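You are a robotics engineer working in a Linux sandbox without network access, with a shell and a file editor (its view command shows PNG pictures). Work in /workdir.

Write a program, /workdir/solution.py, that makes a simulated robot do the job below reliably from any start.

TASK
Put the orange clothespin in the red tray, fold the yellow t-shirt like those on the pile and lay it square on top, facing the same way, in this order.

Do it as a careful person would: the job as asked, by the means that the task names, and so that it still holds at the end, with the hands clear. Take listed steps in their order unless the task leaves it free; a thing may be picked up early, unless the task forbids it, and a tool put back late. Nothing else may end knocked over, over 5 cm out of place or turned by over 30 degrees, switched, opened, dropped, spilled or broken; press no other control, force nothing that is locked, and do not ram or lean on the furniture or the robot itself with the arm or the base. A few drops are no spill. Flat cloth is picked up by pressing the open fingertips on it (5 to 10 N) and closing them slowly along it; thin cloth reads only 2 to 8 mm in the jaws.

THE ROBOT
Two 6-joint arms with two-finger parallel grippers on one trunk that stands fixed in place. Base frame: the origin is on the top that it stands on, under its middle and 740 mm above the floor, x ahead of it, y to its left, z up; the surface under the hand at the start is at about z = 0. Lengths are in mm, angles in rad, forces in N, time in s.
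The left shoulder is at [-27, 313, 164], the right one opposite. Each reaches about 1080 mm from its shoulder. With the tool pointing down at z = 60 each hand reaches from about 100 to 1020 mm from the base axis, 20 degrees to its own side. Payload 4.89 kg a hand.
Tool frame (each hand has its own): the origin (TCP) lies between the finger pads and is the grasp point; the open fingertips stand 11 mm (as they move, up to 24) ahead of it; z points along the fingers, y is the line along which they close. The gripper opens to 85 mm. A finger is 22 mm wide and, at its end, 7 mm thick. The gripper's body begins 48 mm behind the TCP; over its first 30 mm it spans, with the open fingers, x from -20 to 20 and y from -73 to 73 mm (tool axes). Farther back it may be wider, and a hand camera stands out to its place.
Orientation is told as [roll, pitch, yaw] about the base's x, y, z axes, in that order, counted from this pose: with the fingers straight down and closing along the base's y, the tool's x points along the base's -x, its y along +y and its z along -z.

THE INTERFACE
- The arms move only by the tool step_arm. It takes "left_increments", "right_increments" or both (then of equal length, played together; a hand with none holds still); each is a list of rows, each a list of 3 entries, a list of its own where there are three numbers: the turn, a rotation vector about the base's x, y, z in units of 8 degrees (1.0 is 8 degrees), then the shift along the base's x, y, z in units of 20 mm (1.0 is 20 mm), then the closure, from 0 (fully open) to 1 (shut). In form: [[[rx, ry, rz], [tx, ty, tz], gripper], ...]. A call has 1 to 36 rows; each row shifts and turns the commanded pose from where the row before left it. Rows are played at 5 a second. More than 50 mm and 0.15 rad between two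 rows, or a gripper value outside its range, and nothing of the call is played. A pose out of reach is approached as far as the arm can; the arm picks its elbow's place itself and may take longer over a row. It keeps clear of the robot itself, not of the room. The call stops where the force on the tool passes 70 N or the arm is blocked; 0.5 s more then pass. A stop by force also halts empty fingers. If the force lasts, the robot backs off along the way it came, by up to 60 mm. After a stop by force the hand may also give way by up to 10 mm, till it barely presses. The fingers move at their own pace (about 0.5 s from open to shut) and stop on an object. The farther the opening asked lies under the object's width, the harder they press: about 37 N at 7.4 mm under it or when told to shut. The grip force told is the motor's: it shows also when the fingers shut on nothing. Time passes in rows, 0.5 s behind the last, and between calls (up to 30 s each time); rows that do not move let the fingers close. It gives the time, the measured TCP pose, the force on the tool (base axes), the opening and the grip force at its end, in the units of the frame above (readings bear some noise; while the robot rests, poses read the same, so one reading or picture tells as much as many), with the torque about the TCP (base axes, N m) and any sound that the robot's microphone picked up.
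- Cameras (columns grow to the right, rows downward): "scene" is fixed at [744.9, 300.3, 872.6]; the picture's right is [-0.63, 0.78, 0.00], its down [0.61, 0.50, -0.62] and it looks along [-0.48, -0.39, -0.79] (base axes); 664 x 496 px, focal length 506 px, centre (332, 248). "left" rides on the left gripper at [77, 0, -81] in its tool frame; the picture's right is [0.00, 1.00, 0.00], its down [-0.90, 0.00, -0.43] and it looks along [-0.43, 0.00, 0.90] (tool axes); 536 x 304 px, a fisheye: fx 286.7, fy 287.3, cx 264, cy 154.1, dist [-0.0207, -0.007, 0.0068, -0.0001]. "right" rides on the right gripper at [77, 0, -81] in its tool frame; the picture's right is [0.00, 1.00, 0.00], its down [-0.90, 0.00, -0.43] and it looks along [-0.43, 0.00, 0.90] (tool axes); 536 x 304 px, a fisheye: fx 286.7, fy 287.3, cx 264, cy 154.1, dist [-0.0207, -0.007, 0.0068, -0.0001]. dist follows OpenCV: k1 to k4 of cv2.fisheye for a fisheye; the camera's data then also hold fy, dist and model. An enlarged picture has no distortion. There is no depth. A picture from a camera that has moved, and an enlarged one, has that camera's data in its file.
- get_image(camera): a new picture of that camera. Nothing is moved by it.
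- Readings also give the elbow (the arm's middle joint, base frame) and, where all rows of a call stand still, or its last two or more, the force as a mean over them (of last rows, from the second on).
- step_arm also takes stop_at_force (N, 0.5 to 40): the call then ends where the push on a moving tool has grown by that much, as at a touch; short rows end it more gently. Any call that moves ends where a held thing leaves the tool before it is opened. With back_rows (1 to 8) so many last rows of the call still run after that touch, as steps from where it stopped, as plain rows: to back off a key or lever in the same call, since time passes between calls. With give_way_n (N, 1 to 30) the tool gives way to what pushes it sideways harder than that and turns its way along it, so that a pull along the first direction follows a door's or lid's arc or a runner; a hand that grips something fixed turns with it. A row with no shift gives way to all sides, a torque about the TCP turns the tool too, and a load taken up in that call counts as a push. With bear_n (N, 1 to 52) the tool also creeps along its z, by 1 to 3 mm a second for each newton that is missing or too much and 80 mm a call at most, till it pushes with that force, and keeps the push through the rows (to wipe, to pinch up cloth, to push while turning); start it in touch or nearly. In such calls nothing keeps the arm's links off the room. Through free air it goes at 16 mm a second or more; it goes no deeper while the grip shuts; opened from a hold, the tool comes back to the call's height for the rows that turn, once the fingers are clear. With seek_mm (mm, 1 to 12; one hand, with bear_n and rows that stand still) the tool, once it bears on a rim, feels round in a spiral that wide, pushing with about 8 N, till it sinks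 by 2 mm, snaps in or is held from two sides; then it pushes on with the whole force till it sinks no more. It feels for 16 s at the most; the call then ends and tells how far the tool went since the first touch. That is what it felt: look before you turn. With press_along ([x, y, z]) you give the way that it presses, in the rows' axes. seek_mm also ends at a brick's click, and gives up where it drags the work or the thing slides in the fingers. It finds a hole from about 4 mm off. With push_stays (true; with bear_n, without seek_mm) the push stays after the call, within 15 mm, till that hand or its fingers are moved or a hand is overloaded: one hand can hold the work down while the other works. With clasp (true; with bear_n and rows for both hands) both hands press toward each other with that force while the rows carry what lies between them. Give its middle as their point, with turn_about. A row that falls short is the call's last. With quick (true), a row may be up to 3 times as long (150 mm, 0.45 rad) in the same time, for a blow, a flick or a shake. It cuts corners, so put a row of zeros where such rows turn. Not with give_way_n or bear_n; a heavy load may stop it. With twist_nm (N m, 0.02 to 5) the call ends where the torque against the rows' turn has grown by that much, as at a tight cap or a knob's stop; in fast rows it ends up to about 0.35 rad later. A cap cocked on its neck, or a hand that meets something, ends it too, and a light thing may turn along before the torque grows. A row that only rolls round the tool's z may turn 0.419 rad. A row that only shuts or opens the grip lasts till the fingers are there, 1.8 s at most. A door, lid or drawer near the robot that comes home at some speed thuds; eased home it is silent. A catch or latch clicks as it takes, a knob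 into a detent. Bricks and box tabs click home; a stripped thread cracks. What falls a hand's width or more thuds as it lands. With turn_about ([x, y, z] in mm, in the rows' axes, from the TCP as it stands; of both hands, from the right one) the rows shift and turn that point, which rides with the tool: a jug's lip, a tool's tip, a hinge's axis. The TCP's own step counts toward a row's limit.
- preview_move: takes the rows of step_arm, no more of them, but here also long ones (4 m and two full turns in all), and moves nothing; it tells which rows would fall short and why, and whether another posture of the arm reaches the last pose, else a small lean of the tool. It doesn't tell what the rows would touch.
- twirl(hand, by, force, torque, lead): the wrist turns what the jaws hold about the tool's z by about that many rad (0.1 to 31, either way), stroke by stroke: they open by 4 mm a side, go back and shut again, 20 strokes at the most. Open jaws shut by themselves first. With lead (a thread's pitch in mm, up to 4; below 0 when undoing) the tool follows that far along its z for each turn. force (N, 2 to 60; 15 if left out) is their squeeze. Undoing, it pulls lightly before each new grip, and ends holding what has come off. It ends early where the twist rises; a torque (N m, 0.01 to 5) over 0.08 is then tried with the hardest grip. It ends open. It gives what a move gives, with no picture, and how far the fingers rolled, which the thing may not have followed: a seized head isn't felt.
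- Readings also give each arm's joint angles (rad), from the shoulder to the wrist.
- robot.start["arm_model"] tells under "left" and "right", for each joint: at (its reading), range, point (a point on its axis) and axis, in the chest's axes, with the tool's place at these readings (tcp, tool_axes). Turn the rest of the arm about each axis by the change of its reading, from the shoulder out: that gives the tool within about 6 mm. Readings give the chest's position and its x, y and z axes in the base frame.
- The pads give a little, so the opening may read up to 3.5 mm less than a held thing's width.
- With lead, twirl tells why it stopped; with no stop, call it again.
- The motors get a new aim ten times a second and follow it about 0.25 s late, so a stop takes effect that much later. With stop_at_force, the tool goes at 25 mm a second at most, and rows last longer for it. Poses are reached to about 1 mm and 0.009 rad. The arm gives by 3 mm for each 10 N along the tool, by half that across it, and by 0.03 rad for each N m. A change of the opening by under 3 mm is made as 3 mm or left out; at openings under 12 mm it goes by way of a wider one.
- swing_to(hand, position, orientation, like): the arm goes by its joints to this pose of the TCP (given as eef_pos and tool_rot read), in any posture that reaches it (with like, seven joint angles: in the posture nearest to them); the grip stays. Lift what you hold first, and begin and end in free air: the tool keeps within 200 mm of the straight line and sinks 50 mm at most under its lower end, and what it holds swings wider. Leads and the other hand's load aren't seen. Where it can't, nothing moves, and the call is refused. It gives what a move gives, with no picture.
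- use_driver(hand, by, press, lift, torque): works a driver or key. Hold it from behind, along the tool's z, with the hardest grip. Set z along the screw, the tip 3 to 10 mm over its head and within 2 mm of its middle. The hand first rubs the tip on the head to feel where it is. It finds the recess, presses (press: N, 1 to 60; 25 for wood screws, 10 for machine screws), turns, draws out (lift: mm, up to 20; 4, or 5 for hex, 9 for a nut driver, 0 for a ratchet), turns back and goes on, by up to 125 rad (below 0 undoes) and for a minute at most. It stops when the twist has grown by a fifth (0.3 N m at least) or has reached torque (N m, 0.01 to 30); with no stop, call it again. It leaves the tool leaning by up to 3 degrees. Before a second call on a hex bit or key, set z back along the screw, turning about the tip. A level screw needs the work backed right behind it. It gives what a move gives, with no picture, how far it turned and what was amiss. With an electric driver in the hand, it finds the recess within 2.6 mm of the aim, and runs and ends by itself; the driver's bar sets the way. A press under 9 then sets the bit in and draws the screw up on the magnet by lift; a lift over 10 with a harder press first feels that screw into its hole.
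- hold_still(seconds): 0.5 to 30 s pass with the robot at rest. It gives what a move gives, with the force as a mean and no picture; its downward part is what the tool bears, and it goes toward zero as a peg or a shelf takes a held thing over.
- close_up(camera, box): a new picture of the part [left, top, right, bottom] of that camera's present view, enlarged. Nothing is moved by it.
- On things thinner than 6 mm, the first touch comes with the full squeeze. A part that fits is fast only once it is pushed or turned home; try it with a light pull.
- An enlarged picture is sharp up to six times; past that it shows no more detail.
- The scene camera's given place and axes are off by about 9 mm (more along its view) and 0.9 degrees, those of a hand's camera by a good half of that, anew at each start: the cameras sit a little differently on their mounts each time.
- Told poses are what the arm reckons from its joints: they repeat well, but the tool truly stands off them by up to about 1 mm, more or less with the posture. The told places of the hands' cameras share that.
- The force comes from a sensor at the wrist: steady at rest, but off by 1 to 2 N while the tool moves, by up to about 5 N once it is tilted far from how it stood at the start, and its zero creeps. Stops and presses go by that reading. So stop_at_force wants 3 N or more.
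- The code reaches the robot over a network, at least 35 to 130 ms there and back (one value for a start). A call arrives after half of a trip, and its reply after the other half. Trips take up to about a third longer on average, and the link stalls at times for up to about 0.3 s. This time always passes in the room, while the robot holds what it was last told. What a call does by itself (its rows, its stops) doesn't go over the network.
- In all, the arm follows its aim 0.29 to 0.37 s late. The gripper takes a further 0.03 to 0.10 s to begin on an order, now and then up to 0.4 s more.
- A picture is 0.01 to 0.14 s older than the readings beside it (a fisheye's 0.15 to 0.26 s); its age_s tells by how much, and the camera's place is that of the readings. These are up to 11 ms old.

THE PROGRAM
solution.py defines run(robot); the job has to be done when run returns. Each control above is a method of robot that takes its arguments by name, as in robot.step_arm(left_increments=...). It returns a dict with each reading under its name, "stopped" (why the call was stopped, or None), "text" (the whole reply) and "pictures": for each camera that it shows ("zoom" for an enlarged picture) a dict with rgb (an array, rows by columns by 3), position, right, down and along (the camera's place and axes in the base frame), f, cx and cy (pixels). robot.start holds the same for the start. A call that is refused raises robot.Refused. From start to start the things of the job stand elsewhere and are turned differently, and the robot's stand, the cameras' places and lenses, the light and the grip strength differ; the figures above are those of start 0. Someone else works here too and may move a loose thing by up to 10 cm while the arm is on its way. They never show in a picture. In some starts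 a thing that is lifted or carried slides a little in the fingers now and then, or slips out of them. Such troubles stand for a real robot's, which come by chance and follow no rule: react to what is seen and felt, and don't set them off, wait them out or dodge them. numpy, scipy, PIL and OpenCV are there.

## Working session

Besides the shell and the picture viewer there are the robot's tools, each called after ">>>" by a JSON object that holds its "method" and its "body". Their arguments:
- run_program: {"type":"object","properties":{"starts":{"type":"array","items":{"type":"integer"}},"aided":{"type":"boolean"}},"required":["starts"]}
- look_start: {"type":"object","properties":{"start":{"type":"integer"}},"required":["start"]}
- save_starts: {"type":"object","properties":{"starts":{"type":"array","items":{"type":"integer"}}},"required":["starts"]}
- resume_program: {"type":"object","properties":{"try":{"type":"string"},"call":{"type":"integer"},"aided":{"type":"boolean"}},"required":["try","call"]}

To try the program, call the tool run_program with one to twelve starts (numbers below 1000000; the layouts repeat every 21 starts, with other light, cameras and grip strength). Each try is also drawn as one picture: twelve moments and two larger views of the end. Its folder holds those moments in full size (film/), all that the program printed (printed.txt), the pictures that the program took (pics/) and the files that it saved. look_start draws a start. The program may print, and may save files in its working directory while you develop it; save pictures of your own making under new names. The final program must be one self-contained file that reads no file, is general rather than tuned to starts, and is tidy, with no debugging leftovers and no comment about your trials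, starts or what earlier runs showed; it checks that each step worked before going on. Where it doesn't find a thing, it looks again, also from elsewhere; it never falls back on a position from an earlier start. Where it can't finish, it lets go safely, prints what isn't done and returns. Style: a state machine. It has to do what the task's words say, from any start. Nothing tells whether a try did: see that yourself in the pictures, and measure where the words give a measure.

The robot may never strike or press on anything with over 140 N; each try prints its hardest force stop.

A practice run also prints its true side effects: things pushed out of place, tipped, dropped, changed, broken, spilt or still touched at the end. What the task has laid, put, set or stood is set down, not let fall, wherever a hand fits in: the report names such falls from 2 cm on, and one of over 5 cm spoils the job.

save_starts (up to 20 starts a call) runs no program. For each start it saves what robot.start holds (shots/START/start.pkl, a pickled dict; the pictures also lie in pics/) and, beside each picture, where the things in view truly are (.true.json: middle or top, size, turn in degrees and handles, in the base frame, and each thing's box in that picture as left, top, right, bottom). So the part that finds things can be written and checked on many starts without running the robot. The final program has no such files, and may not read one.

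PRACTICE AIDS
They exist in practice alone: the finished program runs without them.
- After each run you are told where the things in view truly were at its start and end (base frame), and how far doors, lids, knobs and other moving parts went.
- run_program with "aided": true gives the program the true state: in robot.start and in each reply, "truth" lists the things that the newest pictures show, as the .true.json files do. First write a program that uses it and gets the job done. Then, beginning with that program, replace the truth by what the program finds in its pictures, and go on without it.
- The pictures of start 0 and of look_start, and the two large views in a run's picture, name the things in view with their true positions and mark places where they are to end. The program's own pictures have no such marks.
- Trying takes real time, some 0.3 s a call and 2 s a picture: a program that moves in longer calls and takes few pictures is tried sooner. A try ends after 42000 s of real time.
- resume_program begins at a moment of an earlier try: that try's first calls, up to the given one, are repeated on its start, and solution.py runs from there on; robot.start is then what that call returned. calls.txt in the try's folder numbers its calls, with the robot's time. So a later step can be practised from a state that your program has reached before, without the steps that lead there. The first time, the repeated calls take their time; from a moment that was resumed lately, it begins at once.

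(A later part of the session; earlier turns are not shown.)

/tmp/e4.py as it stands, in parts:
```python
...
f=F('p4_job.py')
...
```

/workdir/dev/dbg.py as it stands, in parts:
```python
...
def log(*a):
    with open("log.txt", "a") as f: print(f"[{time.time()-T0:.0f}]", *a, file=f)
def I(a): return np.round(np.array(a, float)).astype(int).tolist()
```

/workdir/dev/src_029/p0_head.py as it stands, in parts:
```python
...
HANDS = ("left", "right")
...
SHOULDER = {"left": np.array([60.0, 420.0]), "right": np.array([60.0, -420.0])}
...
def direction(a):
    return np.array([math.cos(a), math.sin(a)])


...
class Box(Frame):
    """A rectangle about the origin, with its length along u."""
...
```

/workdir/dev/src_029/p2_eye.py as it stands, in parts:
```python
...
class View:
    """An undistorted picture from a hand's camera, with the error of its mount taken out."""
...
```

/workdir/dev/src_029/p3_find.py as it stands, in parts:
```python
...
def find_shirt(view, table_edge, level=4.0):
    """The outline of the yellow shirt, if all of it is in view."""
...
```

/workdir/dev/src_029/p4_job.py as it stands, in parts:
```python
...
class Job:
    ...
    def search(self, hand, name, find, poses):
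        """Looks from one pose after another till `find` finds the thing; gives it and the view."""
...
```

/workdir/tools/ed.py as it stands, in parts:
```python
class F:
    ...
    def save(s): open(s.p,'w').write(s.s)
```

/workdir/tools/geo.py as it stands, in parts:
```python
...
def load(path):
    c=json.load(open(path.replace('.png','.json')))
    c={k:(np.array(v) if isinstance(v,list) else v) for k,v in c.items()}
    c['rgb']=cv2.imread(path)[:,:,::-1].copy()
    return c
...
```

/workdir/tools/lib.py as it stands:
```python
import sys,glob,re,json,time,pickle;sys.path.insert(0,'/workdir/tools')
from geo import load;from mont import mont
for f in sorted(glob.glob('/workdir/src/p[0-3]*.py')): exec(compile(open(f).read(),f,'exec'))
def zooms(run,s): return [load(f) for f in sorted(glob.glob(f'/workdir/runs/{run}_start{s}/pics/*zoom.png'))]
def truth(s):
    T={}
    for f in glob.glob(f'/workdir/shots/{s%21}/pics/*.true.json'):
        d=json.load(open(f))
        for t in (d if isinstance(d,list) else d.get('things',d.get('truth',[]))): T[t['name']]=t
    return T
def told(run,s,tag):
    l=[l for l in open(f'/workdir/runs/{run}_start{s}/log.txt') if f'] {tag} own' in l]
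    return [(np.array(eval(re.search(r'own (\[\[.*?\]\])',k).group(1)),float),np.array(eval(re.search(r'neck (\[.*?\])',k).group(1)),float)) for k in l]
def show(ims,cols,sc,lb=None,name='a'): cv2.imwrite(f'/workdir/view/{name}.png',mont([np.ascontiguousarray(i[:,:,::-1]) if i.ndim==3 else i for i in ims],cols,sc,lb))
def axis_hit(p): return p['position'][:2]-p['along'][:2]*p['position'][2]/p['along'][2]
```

```bash
cd /workdir && for s in 225 224 228 211; do echo == $s; cat runs/029_start$s/log.txt | cut -c1-330; done; cat tools/tops.py
```

```text
== 225
[36] mount left [-3.2842, 0.4364, 3.133, -0.0098, -0.0038, 0.011] 227 [-0.05 -0.01]
[39] mount right [-3.3616, 0.9085, -0.9325, -0.0076, -0.0034, -0.0069] 692 [0.02 0.05]
[52] edge 737.5239539467848 pile 41.0 [54, 228] 1.2 [216, 179]
[64] pin [274, 386] 16 [70, 16] lean [0.29 0.24 0.07] [0.0, 0.0, 0.0]
[68] pin [273, 386] 16 [70, 16] lean [0.29 0.24 0.07] [0.0, 0.0, 0.0]
[79] gripped 14.8 [273, 386, 5] [] [-1, -1, 1]
[88] over tray [239, 182, 64] ([238, 180], [72, 16]) ([238, 180], [96, 86]) [239, 182] 14.8
[95] set down [239, 182, 22] 22 [-2, 0, 1] 14.8
[107] cuffs [[377, -305], [426, -493]] choice 0
[114] drift [('left', [377, -305], array([-1.,  2.]), 0.93)]
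[401] hold [('left', 3.1, 35.6, [0, -1, 7])]
[508] drift [('right', [426, -493], array([1., 0.]), 0.97)]
[675] hold [('right', 3.1, 35.7, [-2, 1, 8])]
[842] hold [('left', 3.1, 35.9, [-3, 0, 1]), ('right', 3.1, 36.0, [0, 0, 0])]
[1102] LAG 62.7 stopped in row 30 (right hand): the force on the tool changed by as much as was asked; the commanded pose now lies on the row's line, as far along as the tool got {'left': ([1.0, -62.0, -0.0], [460, 130, 400]), 'right': ([-0.0, 63.0, -0.0], [460, -470, 400])} []
[1102] hold [('left', 3.1, 35.8, [-3, -3, 1]), ('right', 3.1, 35.6, [0, 3, 1])]
[1102] half 217.43972975771456
[1260] hold [('left', 3.1, 35.7, [-2, -2, 1]), ('right', 3.1, 36.0, [0, 0, 1])]
[1317] drift [('left', [405, 19], array([-1.,  1.]), 0.99), ('right', [387, -273], array([ 0., -1.]), 0.99)]
[1393] hold [('left', 3.1, 15.0, [-3, 0, 9]), ('right', 2.9, 14.1, [0, 0, 12])]
[1455] firmed ['right']
[1455] hold [('right', 2.3, 35.8, [-7, 1, 28])]
[1558] firmed ['left']
[1558] hold [('left', 2.9, 33.8, [-1, -2, 6])]
[1558] place [290, -240] 48 hem [[402, 31], [382, -284]]
[1692] hold [('left', 2.9, 33.4, [0, 0, -1]), ('right', 2.3, 35.7, [0, 0, -1])]
[1978] flat [299, -245] 49 428
[1983] side 1 [428, 81] 152
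[1988] drift [('left', [454, 163], array([0., 1.]), 0.99), ('right', [195, -16], array([-1.,  0.]), 0.99)]
[2084] hold [('left', 2.9, 36.1, [-2, 2, 8]), ('right', 3.1, 35.5, [-1, 2, 6])]
[2206] folded [2.9, 3.1]
[2257] side 1 [443, -2] 2
[2257] side -1 [425, 76] 106
[2262] drift [('left', [671, -30], array([0., 1.]), 0.99), ('right', [496, -281], array([ 0., -1.]), 0.98)]
[2368] LAG 5.4 None {'left': ([1.0, -1.0, 3.0], [658, -19, -1]), 'right': ([3.0, -0.0, 5.0], [481, -269, -1])} []
[2368] hold [('left', 3.1, 35.3, [1, -1, 6]), ('right', 4.4, 21.6, [2, -3, 13])]
[2484] folded [3.1, 3.9]
[2550] side 1 [446, -10] 2
[2550] side -1 [436, -1] 7
[2555] strip [224, -2] [444, 162] 0.94
[2561] drift [('left', [552, 121], array([1., 1.]), 0.96), ('right', [625, 46], array([1., 4.]), 0.97)]
[2642] hold [('left', 1.6, 32.9, [1, 2, 11]), ('right', 2.1, 25.1, [1, 2, 6])]
[2783] halved [1.6, 2.1]
[2857] package [227, 172] 0.92
[2862] drift [('left', [403, -38], array([-3.,  0.]), 0.98), ('right', [488, -118], array([ 2., -4.]), 0.98)]
[3027] hold [('left', 8.1, 27.7, [0, 2, 11]), ('right', 7.3, 24.1, [1, 3, 10])]
[3175] hold [('left', 7.3, 24.7, [0, -1, 0]), ('right', 6.5, 20.7, [-1, 0, 0])]
[3178] leans [array([-0.45, -0.3 ]), array([0.44, 0.  ])]
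[3584] placed [7.3, 6.5]
[3812] patted [[-43, 289, 65], [-40, 163, 65]] [[2, -1, 2], [0, 0, 1]]
[4172] on pile [5, 0] -3.9 [228, 191] [-112, -108] [118, 99]
== 224
[39] mount left [0.9769, -1.0485, 7.8548, 0.0015, -0.0042, -0.0066] 340 [-0.    0.04]
[42] mount right [7.3823, -9.6233, 6.8335, -0.008, -0.0029, 0.0041] 587 [0.01 0.09]
[57] edge 788.8331518119483 pile 45.0 [101, 226] -1.1 [218, 179]
[68] pin [316, 343] 8 [76, 17] lean [0.16 0.   0.  ] [0.0, 0.0, 0.0]
[78] gripped 16.0 [316, 343, 12] [-1] [1, 0, 0]
[94] pin [316, 369] 10 [73, 16] lean [3.34 0.   0.  ] [0.0, 0.0, 0.0]
[101] gripped 16.0 [316, 369, 2] [] [0, 0, 0]
[109] over tray [316, 193, 61] ([317, 192], [75, 21]) ([317, 192], [101, 90]) [316, 193] 16.0
[119] set down [316, 193, 19] 19 [0, 0, 0] 16.0
[133] cuffs [[357, -400], [452, -570]] choice 0
[141] drift [('left', [357, -400], array([-1.,  2.]), 0.93)]
[237] hold [('left', 2.9, 34.6, [0, 1, 4])]
[334] drift [('right', [452, -570], array([1., 0.]), 0.98)]
[866] hold [('right', 3.6, 11.6, [-1, 0, 4])]
[933] firmed ['right']
[933] hold [('right', 3.2, 34.8, [0, 0, 4])]
[1124] hold [('left', 2.9, 34.9, [1, 0, 0]), ('right', 3.2, 34.6, [0, 2, 0])]
[1401] LAG 61.5 stopped in row 31 (right hand): the force on the tool changed by as much as was asked; the commanded pose now lies on the row's line, as far along as the tool got {'left': ([-1.0, -61.0, 0.0], [460, 130, 400]), 'right': ([1.0, 61.0, 0.0], [460, -470, 400])} []
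[1401] hold [('left', 2.9, 34.8, [1, -4, 1]), ('right', 3.2, 34.4, [-1, 5, 0])]
[1401] half 218.89877206097003
[1559] hold [('left', 2.9, 34.5, [1, 0, 0]), ('right', 3.2, 35.2, [0, 1, 1])]
[1619] drift [('left', [407, 14], array([0., 1.]), 0.99), ('right', [393, -279], array([ 1., -1.]), 0.99)]
[1691] hold [('left', 2.9, 13.9, [-2, 0, 8]), ('right', 2.9, 21.4, [0, -1, 3])]
[1799] firmed ['left']
[1799] hold [('left', 2.5, 34.6, [0, 0, 8])]
[1799] place [330, -270] 52 hem [[404, 27], [389, -290]]
[1928] hold [('left', 2.5, 34.6, [0, -1, 0]), ('right', 2.9, 21.8, [0, 0, 0])]
[2224] flat [341, -278] 53 433
[2229] side 1 [437, 78] 160
[2234] drift [('left', [475, 145], array([-1.,  1.]), 0.98), ('right', [215, -52], array([-1.,  0.]), 0.98)]
[2319] hold [('left', 2.9, 35.0, [-2, 1, 9]), ('right', 2.5, 34.5, [-2, 0, 8])]
[2427] folded [2.9, 2.5]
[2477] side 1 [445, 1] 4
[2477] side -1 [427, 73] 156
[2482] drift [('left', [696, -33], array([1., 1.]), 0.98), ('right', [581, -328], array([2., 0.]), 0.99)]
[2568] hold [('left', 3.2, 34.9, [2, -2, 6]), ('right', 3.2, 34.9, [2, -1, 7])]
[2682] folded [3.2, 3.2]
[2754] side 1 [448, -6] 1
[2754] side -1 [436, -4] 1
[2759] strip [225, 1] [443, 160] 0.94
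[2764] drift [('left', [565, 107], array([0., 4.]), 0.97), ('right', [644, 38], array([1., 3.]), 0.97)]
[2846] hold [('left', 1.5, 35.2, [2, 1, 5]), ('right', 2.1, 16.4, [1, 1, 5])]
[2989] halved [1.5, 2.1]
[3050] package [230, 166] 0.93
[3056] drift [('left', [424, -61], array([-1., -1.]), 0.98), ('right', [520, -133], array([ 0., -4.]), 0.97)]
[3215] hold [('left', 7.6, 27.2, [3, 1, 11]), ('right', 7.2, 21.3, [1, 1, 10])]
[3372] hold [('left', 7.6, 25.3, [0, 0, 0]), ('right', 6.8, 20.1, [0, 0, 0])]
[3377] leans [array([-0.45, -0.3 ]), array([0.27, 0.  ])]
[3736] placed [7.2, 6.8]
[3880] patted [[6, 289, 69], [2, 165, 69]] [[0, 1, 0], [-1, 0, 1]]
[3931] on pile [3, 3] 3.9 [245, 176] [-117, -90] [129, 97]
== 228
[48] mount left [-4.0551, -2.0404, 11.8407, 0.0031, 0.0096, -0.0036] 231 [-0.07 -0.03]
[52] mount right [-2.1536, 0.5467, 6.2102, 0.0007, 0.0056, -0.0063] 551 [-0.   -0.01]
[70] edge 786.2712495393104 pile 41.0 [103, 204] -1.0 [218, 179]
[81] pin [326, 322] 44 [73, 16] lean [0.72 0.   0.  ] [11.0, 0.0, 0.0]
[90] gripped 15.0 [326, 322, 12] [-1] [0, -1, 0]
[96] over tray [373, 202, 72] ([375, 204], [75, 16]) ([370, 203], [97, 84]) [373, 202] 14.3
[103] set down [373, 202, 30] 30 [0, 0, 0] 14.3
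[132] cuffs [[390, -369], [398, -563]] choice 0
[143] drift [('left', [390, -369], array([0., 3.]), 0.93)]
[257] hold [('left', 3.1, 26.0, [0, -1, 5])]
[353] drift [('right', [398, -563], array([ 0., -1.]), 0.98)]
[671] hold [('right', 2.7, 35.5, [-1, 1, 8])]
[854] hold [('left', 3.1, 25.5, [-1, -1, 0]), ('right', 2.7, 35.8, [0, 1, 0])]
[1118] LAG 62.1 stopped in row 31 (right hand): the force on the tool changed by as much as was asked; the commanded pose now lies on the row's line, as far along as the tool got {'left': ([-1.0, -61.0, 0.0], [460, 130, 400]), 'right': ([0.0, 62.0, -0.0], [460, -470, 400])} []
[1118] hold [('left', 3.1, 25.8, [-1, -4, 0]), ('right', 2.7, 35.9, [0, 4, 1])]
[1118] half 218.4929881188889
[1267] hold [('left', 3.1, 25.6, [-1, -1, 1]), ('right', 2.7, 35.8, [0, 0, 1])]
[1321] drift [('left', [405, 16], array([0., 4.]), 0.99), ('right', [390, -274], array([-1.,  0.]), 0.99)]
[1393] hold [('left', 2.7, 10.9, [-1, 1, 8]), ('right', 3.1, 14.2, [-8, 0, 30])]
[1492] firmed ['left', 'right']
[1492] hold [('left', 2.4, 35.6, [-1, -2, 9]), ('right', 2.7, 35.7, [0, 0, 4])]
[1493] place [330, -280] 52 hem [[402, 28], [385, -286]]
[1626] hold [('left', 2.4, 35.8, [0, -1, -1]), ('right', 2.7, 35.6, [0, 1, 0])]
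[1894] flat [347, -292] 55 423
[1898] side 1 [427, 82] 157
[1903] drift [('left', [461, 128], array([3., 3.]), 0.99), ('right', [218, -72], array([1., 3.]), 0.98)]
[1981] hold [('left', 3.1, 35.7, [-1, 2, 10]), ('right', 4.4, 4.3, [-2, 1, 8])]
[2080] firmed ['right']
[2080] hold [('right', 3.1, 31.9, [0, 0, 6])]
[2187] folded [3.1, 3.1]
[2233] side 1 [435, 2] 0
[2233] side -1 [412, 78] 158
[2238] drift [('left', [691, -53], array([2., 1.]), 0.98), ('right', [589, -338], array([0., 4.]), 0.98)]
[2333] hold [('left', 2.4, 33.0, [2, -2, 6]), ('right', 3.7, 35.6, [3, 0, 7])]
[2439] folded [2.4, 3.7]
[2508] side 1 [442, -9] -3
[2508] side -1 [431, 5] 3
[2512] strip [222, -2] [439, 158] 0.95
[2517] drift [('left', [561, 92], array([1., 1.]), 0.97), ('right', [643, 26], array([1., 5.]), 0.96)]
[2607] hold [('left', 3.1, 33.9, [0, 1, 8]), ('right', 2.0, 14.0, [1, 2, 6])]
[2746] firmed ['right']
[2746] hold [('right', 2.0, 33.6, [1, 2, 4])]
[2890] halved [3.1, 2.0]
[2973] package [224, 161] 0.92
[2979] drift [('left', [428, -84], array([-2.,  1.]), 0.99), ('right', [517, -150], array([ 1., -4.]), 0.98)]
[3125] hold [('left', 8.2, 24.7, [1, 2, 11]), ('right', 6.5, 24.7, [2, 3, 8])]
[3264] hold [('left', 7.5, 22.4, [0, 0, 0]), ('right', 6.5, 23.8, [0, 1, 0])]
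[3267] leans [array([-0.45, -0.3 ]), array([ 0.25, -0.  ])]
[3656] placed [7.1, 6.5]
[3817] patted [[10, 263, 65], [8, 145, 65]] [[-1, 1, 2], [1, 1, 1]]
[3872] on pile [1, 4] -1.2 [230, 172] [-115, -87] [115, 93]
== 211
[41] mount left [-1.6255, -1.0583, 0.9062, -0.001, -0.0036, -0.0073] 301 [-0.04  0.04]
[44] mount right [-0.1479, -0.9879, 3.9936, -0.0009, 0.0144, -0.0056] 1360 [-0.06  0.01]
[62] edge 784.9129520031377 pile 41.0 [98, 195] 2.4 [216, 179]
[74] pin [332, 258] 56 [76, 16] lean [0.98 0.   0.  ] [11.0, 11.0, 0.0]
[82] gripped 14.4 [332, 258, 12] [1, -1] [0, 0, 0]
[89] over tray [286, 150, 60] ([284, 147], [75, 16]) ([285, 148], [96, 86]) [286, 150] 14.4
[97] set down [286, 150, 18] 18 [0, 0, 0] 14.4
[109] cuffs [[417, -425], [527, -588]] choice 0
[116] drift [('left', [417, -425], array([2., 5.]), 0.93)]
[262] hold [('left', 2.4, 31.8, [-1, 2, 6])]
[363] drift [('right', [527, -588], array([-2.,  1.]), 0.98)]
[539] hold [('right', 2.9, 30.8, [-3, 0, 6])]
[739] hold [('left', 2.4, 31.5, [0, 0, -1]), ('right', 2.4, 31.6, [-1, 0, -1])]
[999] LAG 59.3 stopped in row 31 (right hand): the force on the tool changed by as much as was asked; the commanded pose now lies on the row's line, as far along as the tool got {'left': ([-1.0, -59.0, -0.0], [460, 130, 400]), 'right': ([0.0, 59.0, -1.0], [460, -470, 400])} []
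[999] hold [('left', 2.4, 31.8, [0, -3, 0]), ('right', 2.4, 32.0, [-1, 3, 0])]
[999] half 220.6792980691647
[1157] hold [('left', 2.4, 32.2, [0, 0, 0]), ('right', 2.4, 30.9, [-1, 0, 0])]
[1220] drift [('left', [407, 11], array([3., 5.]), 0.99), ('right', [396, -283], array([-3.,  3.]), 0.99)]
[1297] hold [('left', 3.2, 11.5, [-2, 0, 8]), ('right', 2.9, 12.3, [0, 1, 3])]
[1388] firmed ['left', 'right']
[1388] hold [('left', 2.9, 31.9, [0, 0, 6]), ('right', 2.9, 31.5, [1, 1, 6])]
[1388] place [330, -280] 52 hem [[404, 24], [392, -294]]
[1514] hold [('left', 2.9, 31.8, [0, 0, 0]), ('right', 2.4, 30.9, [0, 1, 0])]
[1804] flat [336, -288] 54 432
[1809] side 1 [432, 79] 152
[1814] drift [('left', [463, 133], array([4., 3.]), 0.99), ('right', [215, -68], array([3., 3.]), 0.99)]
[1891] hold [('left', 3.2, 28.7, [-2, 2, 9]), ('right', 2.9, 32.2, [-2, 2, 7])]
[1996] folded [3.2, 2.9]
[2060] side 1 [445, -3] -4
[2060] side -1 [426, 75] 152
[2065] drift [('left', [690, -43], array([2., 2.]), 0.99), ('right', [573, -334], array([0., 1.]), 0.98)]
[2165] hold [('left', 3.2, 32.0, [2, -1, 6]), ('right', 3.2, 31.0, [2, -1, 6])]
[2276] folded [3.2, 3.2]
[2345] side 1 [447, -8] -6
[2345] side -1 [439, -4] 6
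[2350] strip [227, -3] [447, 156] 0.94
[2355] drift [('left', [559, 101], array([3., 2.]), 0.96), ('right', [638, 32], array([2., 4.]), 0.97)]
[2453] hold [('left', 2.9, 29.4, [1, 2, 8]), ('right', 1.9, 21.2, [0, 3, 6])]
[2590] halved [2.9, 1.6]
[2666] package [218, 163] 0.92
[2671] drift [('left', [418, -83], array([-3.,  1.]), 0.98), ('right', [507, -148], array([ 2., -5.]), 0.96)]
[2833] hold [('left', 8.0, 21.7, [2, 1, 9]), ('right', 7.2, 22.2, [2, 4, 10])]
[2980] hold [('left', 7.7, 20.0, [0, 0, -1]), ('right', 6.4, 19.4, [0, 1, 0])]
[2985] leans [array([-0.45, -0.3 ]), array([0.26, 0.  ])]
[3419] placed [7.7, 6.4]
[3609] patted [[4, 249, 65], [11, 130, 65]] [[0, 1, 2], [0, 0, 1]]
[3677] on pile [-3, 5] 1.6 [218, 172] [-111, -85] [106, 97]
exec(open('/workdir/tools/lib.py').read())
def mounts(d):
    L=open(d+'/log.txt').read();o={}
    for h in HANDS:
        m=re.findall(rf'mount {h} (\[.*?\]) \d+ \[(.*?)\]',L)[-1];o[h]=(np.array(eval(m[0])),np.array(m[1].split(),float))
    return o
if __name__=='__main__':
  ims=[];lb=[]
  for d in sorted(sum([glob.glob(f'/workdir/runs/{r}_start*') for r in sys.argv[1:]],[])):
    L=open(d+'/log.txt').read()
    if 'on pile' not in L: continue
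    m=re.search(r'pile (\S+) (\[.*?\]) (\S+) (\[.*?\])',L);pile=Box(np.array(eval(m.group(2)),float),direction(math.radians(float(m.group(3)))),229,189)
    p=load([f for f in sorted(glob.glob(d+'/pics/*zoom.png')) if json.load(open(f[:-3]+'json'))['position'][2]<560 or abs(json.load(open(f[:-3]+'json'))['position'][0]-745)>400 and 0][-1]);v=View(p,*mounts(d)['left']);pl=v.plan(62,pile.origin,160,1.0)
    im=pl.rgb.copy();c=((pile.corners()-pl.grid[0,0])[:,::-1]).round().astype(np.int32);cv2.polylines(im,[c],True,(255,0,255),1)
    ims.append(im[::-1,::-1]);lb.append(d.split('/')[-1].replace('_start',' '));print(lb[-1],re.findall(r'] (package .*|on pile.*)',L)[-2:])
  show(ims,4,1,lb)
```

```bash
cd /workdir && rm -f view/a.png && python3 tools/tops.py 029; grep -h -E "on pile|package|strip|SETBACK|LAG" runs/029_start*/log.txt | cut -c1-220
```

```text
029 210 ['package [221, 161] 0.92', 'on pile [3, -1] -0.4 [230, 170] [-112, -89] [118, 86]']
029 211 ['package [218, 163] 0.92', 'on pile [-3, 5] 1.6 [218, 172] [-111, -85] [106, 97]']
029 214 ['package [231, 160] 0.92', 'on pile [5, 3] 0.1 [234, 181] [-112, -93] [122, 97]']
029 216 ['package [222, 149] 0.94', 'on pile [2, -1] -0.8 [224, 147] [-109, -81] [115, 77]']
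029 217 ['package [220, 156] 0.94', 'on pile [9, 1] 0.8 [230, 164] [-106, -86] [123, 87]']
029 219 ['package [228, 160] 0.93', 'on pile [-1, 0] -1.2 [227, 180] [-114, -99] [114, 95]']
029 223 ['package [228, 166] 0.94', 'on pile [7, 3] -0.0 [240, 188] [-113, -100] [127, 108]']
029 224 ['package [230, 166] 0.93', 'on pile [3, 3] 3.9 [245, 176] [-117, -90] [129, 97]']
029 225 ['package [227, 172] 0.92', 'on pile [5, 0] -3.9 [228, 191] [-112, -108] [118, 99]']
029 228 ['package [224, 161] 0.92', 'on pile [1, 4] -1.2 [230, 172] [-115, -87] [115, 93]']
029 229 ['package [221, 170] 0.92', 'on pile [0, 0] -0.7 [228, 183] [-114, -96] [113, 97]']
029 230 ['package [225, 167] 0.92', 'on pile [3, 4] -2.1 [230, 175] [-110, -93] [119, 96]']
[1268] LAG 61.3 stopped in row 31 (right hand): the force on the tool changed by as much as was asked; the commanded pose now lies on the row's line, as far along as the tool got {'left': ([1.0, -61.0, 0.0], [460, 130, 4
[2885] strip [226, 1] [443, 157] 0.94
[3222] package [221, 161] 0.92
[3455] LAG 5.1 None {'left': ([2.0, 1.0, 5.0], [405, -99, 2]), 'right': ([2.0, 1.0, 4.0], [500, -165, 2])} []
[4205] on pile [3, -1] -0.4 [230, 170] [-112, -89] [118, 86]
[999] LAG 59.3 stopped in row 31 (right hand): the force on the tool changed by as much as was asked; the commanded pose now lies on the row's line, as far along as the tool got {'left': ([-1.0, -59.0, -0.0], [460, 130, 
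[2350] strip [227, -3] [447, 156] 0.94
[2666] package [218, 163] 0.92
[3677] on pile [-3, 5] 1.6 [218, 172] [-111, -85] [106, 97]
[91] LAG 1.8 stopped in row 16 (left hand): the force on the tool changed by as much as was asked; the commanded pose now lies on the row's line, as far along as the tool got {'left': ([1.0, 0.0, 2.0], [190, 341, 6])} []
[1096] LAG 49.7 stopped in row 32 (left hand): the force on the tool changed by as much as was asked; the commanded pose now lies on the row's line, as far along as the tool got {'left': ([0.0, -50.0, -1.0], [460, 130, 4
[2531] strip [226, -4] [450, 155] 0.93
[2810] package [231, 160] 0.92
[3794] on pile [5, 3] 0.1 [234, 181] [-112, -93] [122, 97]
[1363] LAG 48.4 stopped in row 33 (left hand): the force on the tool changed by as much as was asked; the commanded pose now lies on the row's line, as far along as the tool got {'left': ([-0.0, -48.0, 1.0], [460, 130, 4
[2795] strip [222, 3] [436, 144] 0.95
[3139] package [222, 149] 0.94
[4415] on pile [2, -1] -0.8 [224, 147] [-109, -81] [115, 77]
[1584] LAG 60.6 stopped in row 31 (right hand): the force on the tool changed by as much as was asked; the commanded pose now lies on the row's line, as far along as the tool got {'left': ([-1.0, -61.0, 0.0], [460, 130, 
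[2914] strip [223, 2] [439, 152] 0.95
[3378] package [220, 156] 0.94
[3537] LAG 5.9 None {'left': ([3.0, 0.0, 5.0], [391, -72, 2]), 'right': ([2.0, 1.0, 4.0], [466, -155, 2])} []
[4205] on pile [9, 1] 0.8 [230, 164] [-106, -86] [123, 87]
[1163] LAG 60.3 stopped in row 32 (right hand): the force on the tool changed by as much as was asked; the commanded pose now lies on the row's line, as far along as the tool got {'left': ([-0.0, -59.0, -0.0], [460, 125,
[2704] strip [223, 2] [446, 155] 0.95
[3139] package [228, 160] 0.93
[4542] on pile [-1, 0] -1.2 [227, 180] [-114, -99] [114, 95]
[1360] LAG 63.0 stopped in row 31 (right hand): the force on the tool changed by as much as was asked; the commanded pose now lies on the row's line, as far along as the tool got {'left': ([0.0, -63.0, -0.0], [460, 130, 
[2593] strip [224, -1] [441, 159] 0.95
[2899] package [228, 166] 0.94
[3077] LAG 5.5 None {'left': ([3.0, -1.0, 5.0], [419, -90, 2]), 'right': ([1.0, 2.0, 4.0], [517, -164, 2])} []
[3865] on pile [7, 3] -0.0 [240, 188] [-113, -100] [127, 108]
[1401] LAG 61.5 stopped in row 31 (right hand): the force on the tool changed by as much as was asked; the commanded pose now lies on the row's line, as far along as the tool got {'left': ([-1.0, -61.0, 0.0], [460, 130, 
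[2759] strip [225, 1] [443, 160] 0.94
[3050] package [230, 166] 0.93
[3931] on pile [3, 3] 3.9 [245, 176] [-117, -90] [129, 97]
[1102] LAG 62.7 stopped in row 30 (right hand): the force on the tool changed by as much as was asked; the commanded pose now lies on the row's line, as far along as the tool got {'left': ([1.0, -62.0, -0.0], [460, 130, 
[2368] LAG 5.4 None {'left': ([1.0, -1.0, 3.0], [658, -19, -1]), 'right': ([3.0, -0.0, 5.0], [481, -269, -1])} []
[2555] strip [224, -2] [444, 162] 0.94
[2857] package [227, 172] 0.92
[4172] on pile [5, 0] -3.9 [228, 191] [-112, -108] [118, 99]
[1118] LAG 62.1 stopped in row 31 (right hand): the force on the tool changed by as much as was asked; the commanded pose now lies on the row's line, as far along as the tool got {'left': ([-1.0, -61.0, 0.0], [460, 130, 
[2512] strip [222, -2] [439, 158] 0.95
[2973] package [224, 161] 0.92
[3872] on pile [1, 4] -1.2 [230, 172] [-115, -87] [115, 93]
[1256] LAG 60.2 stopped in row 32 (right hand): the force on the tool changed by as much as was asked; the commanded pose now lies on the row's line, as far along as the tool got {'left': ([-2.0, -59.0, 0.0], [460, 130, 
[2648] strip [223, 0] [441, 163] 0.95
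[3124] package [221, 170] 0.92
[4044] on pile [0, 0] -0.7 [228, 183] [-114, -96] [113, 97]
[1166] LAG 57.2 stopped in row 32 (left hand): the force on the tool changed by as much as was asked; the commanded pose now lies on the row's line, as far along as the tool got {'left': ([-0.0, -57.0, -0.0], [460, 130, 
[2481] strip [223, -1] [441, 161] 0.94
[2776] package [225, 167] 0.92
[2935] LAG 5.5 None {'left': ([2.0, 0.0, 5.0], [408, -95, 2]), 'right': ([1.0, 1.0, 3.0], [505, -166, 2])} []
[4018] on pile [3, 4] -2.1 [230, 175] [-110, -93] [119, 96]
```

View /workdir/view/a.png

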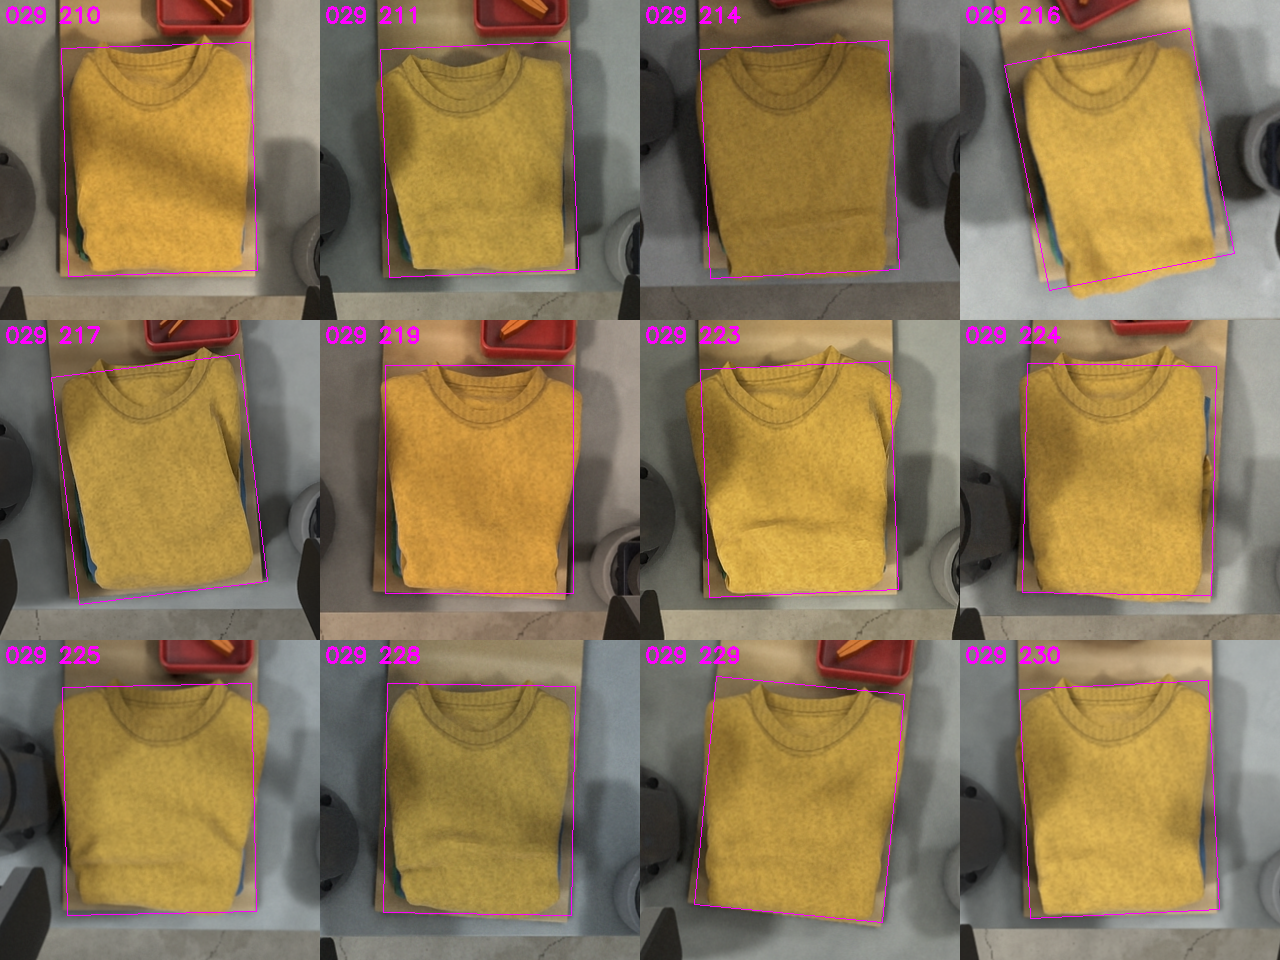

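View /workdir/runs/029_start225/film.png

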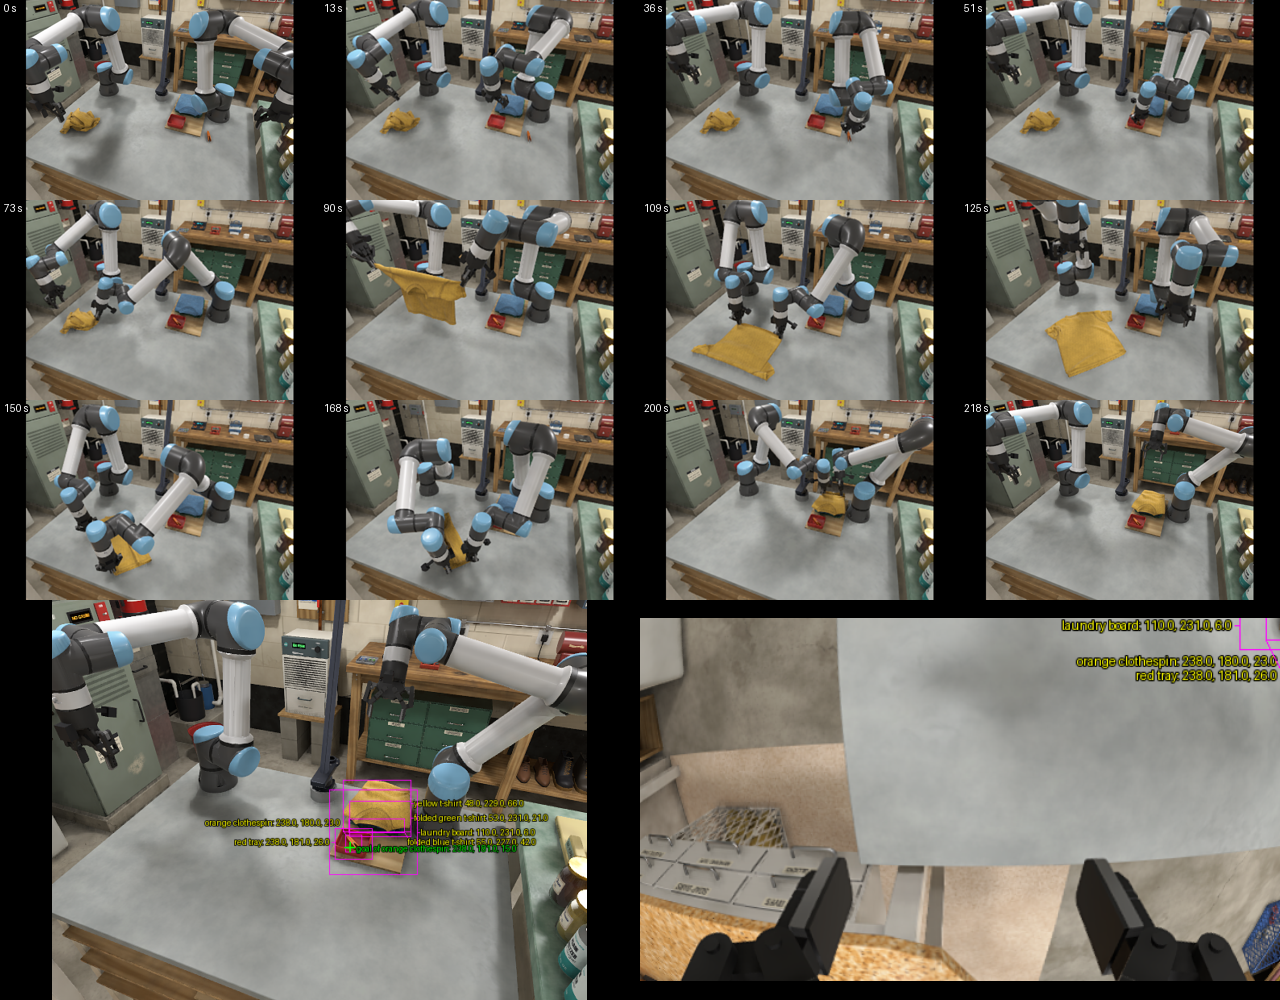

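```bash
cd /workdir && ls runs/029_start225 runs/029_start225/film; ls runs/029_start225/pics | tail -8; tail -12 runs/029_start225/calls.txt | cut -c1-260; cat tools/kin.py | head -90
```

```text
runs/029_start225:
calls.txt
film
film.png
log.txt
pics
printed.txt
solution.py

runs/029_start225/film:
00_0s.png
01_13s.png
02_36s.png
03_51s.png
04_73s.png
05_90s.png
06_109s.png
07_125s.png
08_150s.png
09_168s.png
10_200s.png
11_218s.png
142_zoom.json
142_zoom.png
143_zoom.json
143_zoom.png
156_zoom.json
156_zoom.png
160_zoom.json
160_zoom.png
124 200.5 s step_arm
125 202.0 s step_arm
126 203.3 s step_arm
127 205.8 s step_arm
128 206.7 s step_arm
129 209.0 s step_arm
130 210.7 s step_arm
131 210.8 s close_up
132 214.1 s step_arm
133 216.6 s step_arm
134 216.7 s close_up
135 217.7 s step_arm
import math,numpy as np,sys
sys.path.insert(0,'/workdir/dev')
from base2 import *
def ik(h,p):
    A=axes_of(p); tcp=tcp_of(p); z=A[:,2]; W=tcp-242*z
    d=W[:2]-BASE[h]; r=np.linalg.norm(d)
    if r<134.5: return None
    s=1 if h=='left' else -1
    hd=angle(d)+s*math.asin(134/r); f=np.array([*direction(hd),0]); lat=np.array([*(-s*perp(f)),0]); up=np.array([0,0,1.])
    a5=np.cross(lat,z); 
    if np.linalg.norm(a5)<0.15: return None
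    a5=unit(a5)*np.sign(np.cross(lat,-up)@f)
    S=np.array([*BASE[h],164.]); W2=W-100*a5
    a,b=(W2-S)@f,(W2-S)@up; D=math.hypot(a,b)
    if D>816: return None
    el=math.acos(np.clip((D*D-425**2-392**2)/(2*425*392),-1,1))
    if el>2.86: return None
    q2=math.atan2(a,b)-math.atan2(392*math.sin(el),425+392*math.cos(el))
    if q2<-1.65: return None
    E=S+425*(math.sin(q2)*f+math.cos(q2)*up); W1=W2-127*lat
    cam=tcp+A@np.array([77,0,-81.])
    caps={'base':(S-164*up,S+10*up,62),'link':(S,S+145*lat,58),'upper':(S+138*lat,E+138*lat,50),'elbow':(E,E+145*lat,58),'fore':(E+7*lat,W1,42),
     'w1':(W1-10*lat,W2,42),'w2':(W2-15*a5,W,42),'w3':(W-15*z,tcp-85*z,42),'fing':(tcp-60*z,tcp+10*z,22),'cam':(tcp-100*z,cam,24),
     'kn':(tcp-55*z-(20+p[6]*.4)*A[:,1],tcp-55*z+(20+p[6]*.4)*A[:,1],20)}
    return dict(hd=hd,q2=q2,el=el,caps=caps,D=D)
def segd(a,b):
    t=np.linspace(0,1,25)[:,None];P=a[0]+t*(a[1]-a[0]);d=b[1]-b[0]
    k=np.clip((P-b[0])@d/(d@d),0,1)[:,None]
    return np.linalg.norm(P-b[0]-k*d,axis=1).min()-a[2]-b[2]
POLE=(np.array([-25,0,0.]),np.array([-135,0,1000.]),24)
def clear(ps):
    K={h:ik(h,p) for h,p in ps.items()}
    if any(k is None for k in K.values()): return {'IK':[h for h,k in K.items() if k is None]},K
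    o={}
    if len(K)==2: o['arms']=min((round(segd(a,b)),n,m) for n,a in K['left']['caps'].items() for m,b in K['right']['caps'].items())
    for h,k in K.items():
        c=k['caps']
        o[h[0]+'pole']=min((round(segd(a,POLE)) if False else round(segd(a,POLE)),n) for n,a in c.items())
        o[h[0]+'self']=min((round(segd(c[n],c[m])),n,m) for n in('w1','w2','w3','fing','cam','kn') for m in('base','link','upper')+(('fore',) if n in('cam','fing','kn') else ()))
        o[h[0]+'hd']=round(math.degrees(k['hd']));o[h[0]+'D']=round(k['D'])
    return o,K
def cloth_clear(K,P):
    best=(999,'')
    for h,k in K.items():
        for n in('base','link','upper'):
            a,b,r=k['caps'][n];d=b-a;t=np.clip((P-a)@d/(d@d),0,1)[:,None]
            best=min(best,(round(np.linalg.norm(P-a-t*d,axis=1).min()-r),h[0]+n))
    return best
```

```bash
cd /workdir && rm -f view/a.png && python3 - <<'E'
from PIL import Image
import json,pickle
a=Image.open('runs/029_start225/pics/160_zoom.png');print(a.size,json.load(open('runs/029_start225/pics/160_zoom.json')))
b=Image.open('runs/029_start225/film/11_218s.png');print(b.size)
b=b.crop((300,130,560,360)).resize((780,690),Image.LANCZOS)
a=a.resize((690,690))
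c=Image.new('RGB',(1470,690));c.paste(a,(0,0));c.paste(b,(690,0));c.save('view/a.png')
import glob
for s in sorted(glob.glob('shots/*/start.pkl'),key=lambda f:int(f.split('/')[1])):
    d=pickle.load(open(s,'rb'));m=d['arm_model']['left']
    j=m['joints'] if isinstance(m,dict) and 'joints' in m else m
    print(s.split('/')[1],d['chest position'] if 'chest position' in d else [k for k in d][:0], str(j)[:200])
    if int(s.split('/')[1])>2: break
E
```

```text
(536, 536) {'position': [59.8, 199.2, 471.4], 'right': [-0.0006, -1.0, -0.0006], 'down': [-1.0, 0.0006, -0.0029], 'along': [0.0029, 0.0005, -1.0], 'f': 407.5, 'cx': 267.8, 'cy': 268.0, 'age_s': 0.22}
(640, 400)
0 [-0.1, -0.0, 164.1] {'at': [0.6826, 0.09338, 0.0, 1.45019, 1.54427, 1.57062, 0.68242], 'range': [[-2.96706, 2.96706], [-1.65806, 1.95477], [0.0, 0.0], [0.03491, 2.86234], [-1.15192, 4.76475], [-2.96706, 2.96706], [-3.054
1 [-0.0, 0.1, 164.2] {'at': [0.58661, 0.23073, 0.0, 1.44827, 1.67709, 1.57027, 0.58573], 'range': [[-2.96706, 2.96706], [-1.65806, 1.95477], [0.0, 0.0], [0.03491, 2.86234], [-1.15192, 4.76475], [-2.96706, 2.96706], [-3.05
2 [-0.0, 0.0, 163.8] {'at': [-0.41783, -0.29234, 0.0, 1.92457, 1.63241, 1.57132, -0.41748], 'range': [[-2.96706, 2.96706], [-1.65806, 1.95477], [0.0, 0.0], [0.03491, 2.86234], [-1.15192, 4.76475], [-2.96706, 2.96706], [-3
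3 [0.2, 0.1, 164.0] {'at': [-0.49323, -0.16441, 0.0, 1.65614, 1.49086, 1.5708, -0.49271], 'range': [[-2.96706, 2.96706], [-1.65806, 1.95477], [0.0, 0.0], [0.03491, 2.86234], [-1.15192, 4.76475], [-2.96706, 2.96706], [-3.
```

View /workdir/view/a.png

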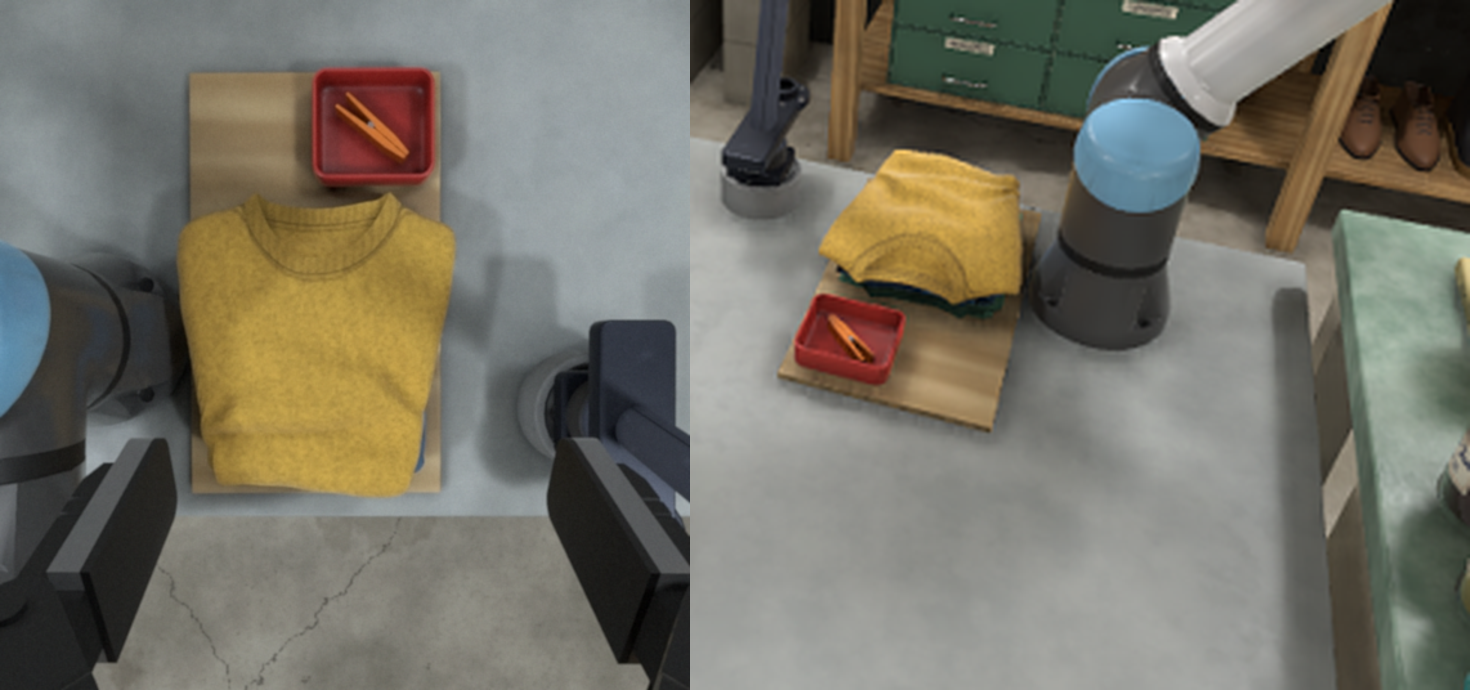

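```bash
cd /workdir && cat tools/lib.py | head -40; cat > tools/gap.py <<'E'
exec(open('/workdir/tools/lib.py').read())
def mounts(d):
    L=open(d+'/log.txt').read();o={}
    for h in HANDS:
        m=re.findall(rf'mount {h} (\[.*?\]) \d+ \[(.*?)\]',L)[-1];o[h]=(np.array(eval(m[0])),np.array(m[1].split(),float))
    return o
rows=[]
for d in sorted(sum([glob.glob(f'/workdir/runs/{r}_start*') for r in sys.argv[1:]],[])):
    L=open(d+'/log.txt').read()
    if 'on pile' not in L: continue
    m=re.search(r'pile (\S+) (\[.*?\]) (\S+) (\[.*?\])',L);pile=Box(np.array(eval(m.group(2)),float),direction(math.radians(float(m.group(3)))),229,189)
    fs=[f for f in sorted(glob.glob(d+'/pics/*zoom.png')) if json.load(open(f[:-3]+'json'))['position'][0]<200 and json.load(open(f[:-3]+'json'))['position'][2]<560]
    v=View(load(fs[-1]),*mounts(d)['left']);o=find_shirt(v,900,62)
    if o is None: continue
    lines=L.strip().split('\n');k=max(i for i,l in enumerate(lines) if 'on pile' in l)
    t=[int(re.match(r'\[(\d+)\]',l).group(1)) for l in lines[k-1:k+1]]
    r=np.linalg.norm(o-SHOULDER['left'],axis=1)
    rows.append((round(r.min()),d.split('/')[-1],int(d.split('start')[-1])%21,I(o[r.argmin()]),I(pile.origin),t[1]-t[0],lines[k-1].split()[1]))
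for r in sorted(rows)[:26]: print(*r)
E
python3 tools/gap.py 019 022 026 028 029
```

```text
import sys,glob,re,json,time,pickle;sys.path.insert(0,'/workdir/tools')
from geo import load;from mont import mont
for f in sorted(glob.glob('/workdir/src/p[0-3]*.py')): exec(compile(open(f).read(),f,'exec'))
def zooms(run,s): return [load(f) for f in sorted(glob.glob(f'/workdir/runs/{run}_start{s}/pics/*zoom.png'))]
def truth(s):
    T={}
    for f in glob.glob(f'/workdir/shots/{s%21}/pics/*.true.json'):
        d=json.load(open(f))
        for t in (d if isinstance(d,list) else d.get('things',d.get('truth',[]))): T[t['name']]=t
    return T
def told(run,s,tag):
    l=[l for l in open(f'/workdir/runs/{run}_start{s}/log.txt') if f'] {tag} own' in l]
    return [(np.array(eval(re.search(r'own (\[\[.*?\]\])',k).group(1)),float),np.array(eval(re.search(r'neck (\[.*?\])',k).group(1)),float)) for k in l]
def show(ims,cols,sc,lb=None,name='a'): cv2.imwrite(f'/workdir/view/{name}.png',mont([np.ascontiguousarray(i[:,:,::-1]) if i.ndim==3 else i for i in ims],cols,sc,lb))
def axis_hit(p): return p['position'][:2]-p['along'][:2]*p['position'][2]/p['along'][2]Traceback (most recent call last):
  File "/workdir/tools/gap.py", line 18, in <module>
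    rows.append((round(r.min()),d.split('/')[-1],int(d.split('start')[-1])%21,I(o[r.argmin()]),I(pile.origin),t[1]-t[0],lines[k-1].split()[1]))
                                                                              ^
NameError: name 'I' is not defined
```

```bash
cd /workdir && sed -i '1a def I(a): return np.round(np.array(a, float)).astype(int).tolist()' tools/gap.py && python3 tools/gap.py 019 022 026 028 029; python3 - <<'E'
exec(open('/workdir/tools/lib.py').read())
for s in range(21):
    T=truth(s)
    print(s,[(k,np.round(v.get('middle',[0])).tolist(),v.get('turn')) for k,v in T.items() if 'blue' in k or 'board' in k])
E
```

```text
90 029_start225 15 [75, 331] [54, 228] 360 patted
93 019_start119 14 [70, 327] [101, 223] 129 placed
99 022_start107 2 [59, 321] [84, 216] 64 placed
99 026_start140 14 [65, 322] [101, 225] 95 placed
101 029_start224 14 [60, 319] [101, 226] 51 patted
109 022_start103 19 [60, 311] [85, 213] 55 placed
110 028_start111 6 [59, 310] [-6, 192] 57 patted
111 022_start104 20 [84, 312] [95, 211] 46 placed
112 019_start118 13 [81, 310] [97, 200] 36 placed
112 029_start229 19 [53, 308] [85, 214] 51 patted
113 022_start110 5 [83, 310] [102, 203] 53 placed
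114 028_start153 6 [44, 307] [-7, 190] 56 patted
115 019_start102 18 [79, 307] [103, 205] 36 placed
115 022_start109 4 [60, 305] [3, 201] 49 placed
115 026_start130 4 [60, 305] [4, 204] 77 placed
115 029_start214 4 [60, 305] [6, 203] 64 patted
116 028_start151 4 [58, 305] [5, 202] 56 patted
117 026_start128 2 [80, 305] [84, 217] 75 placed
117 029_start230 20 [81, 305] [96, 210] 53 patted
118 026_start119 14 [69, 302] [101, 224] 119 placed
119 028_start157 10 [70, 302] [104, 204] 57 patted
120 019_start108 3 [69, 301] [102, 203] 32 placed
123 022_start100 16 [58, 297] [101, 200] 38 placed
124 028_start150 3 [65, 296] [103, 202] 59 patted
124 029_start223 13 [78, 297] [97, 201] 57 patted
126 019_start116 11 [80, 296] [100, 193] 34 placed
0 []
1 []
2 []
3 []
4 []
5 []
6 []
7 []
8 []
9 []
10 []
11 []
12 []
13 []
14 []
15 []
16 []
17 []
18 []
19 []
20 []
```

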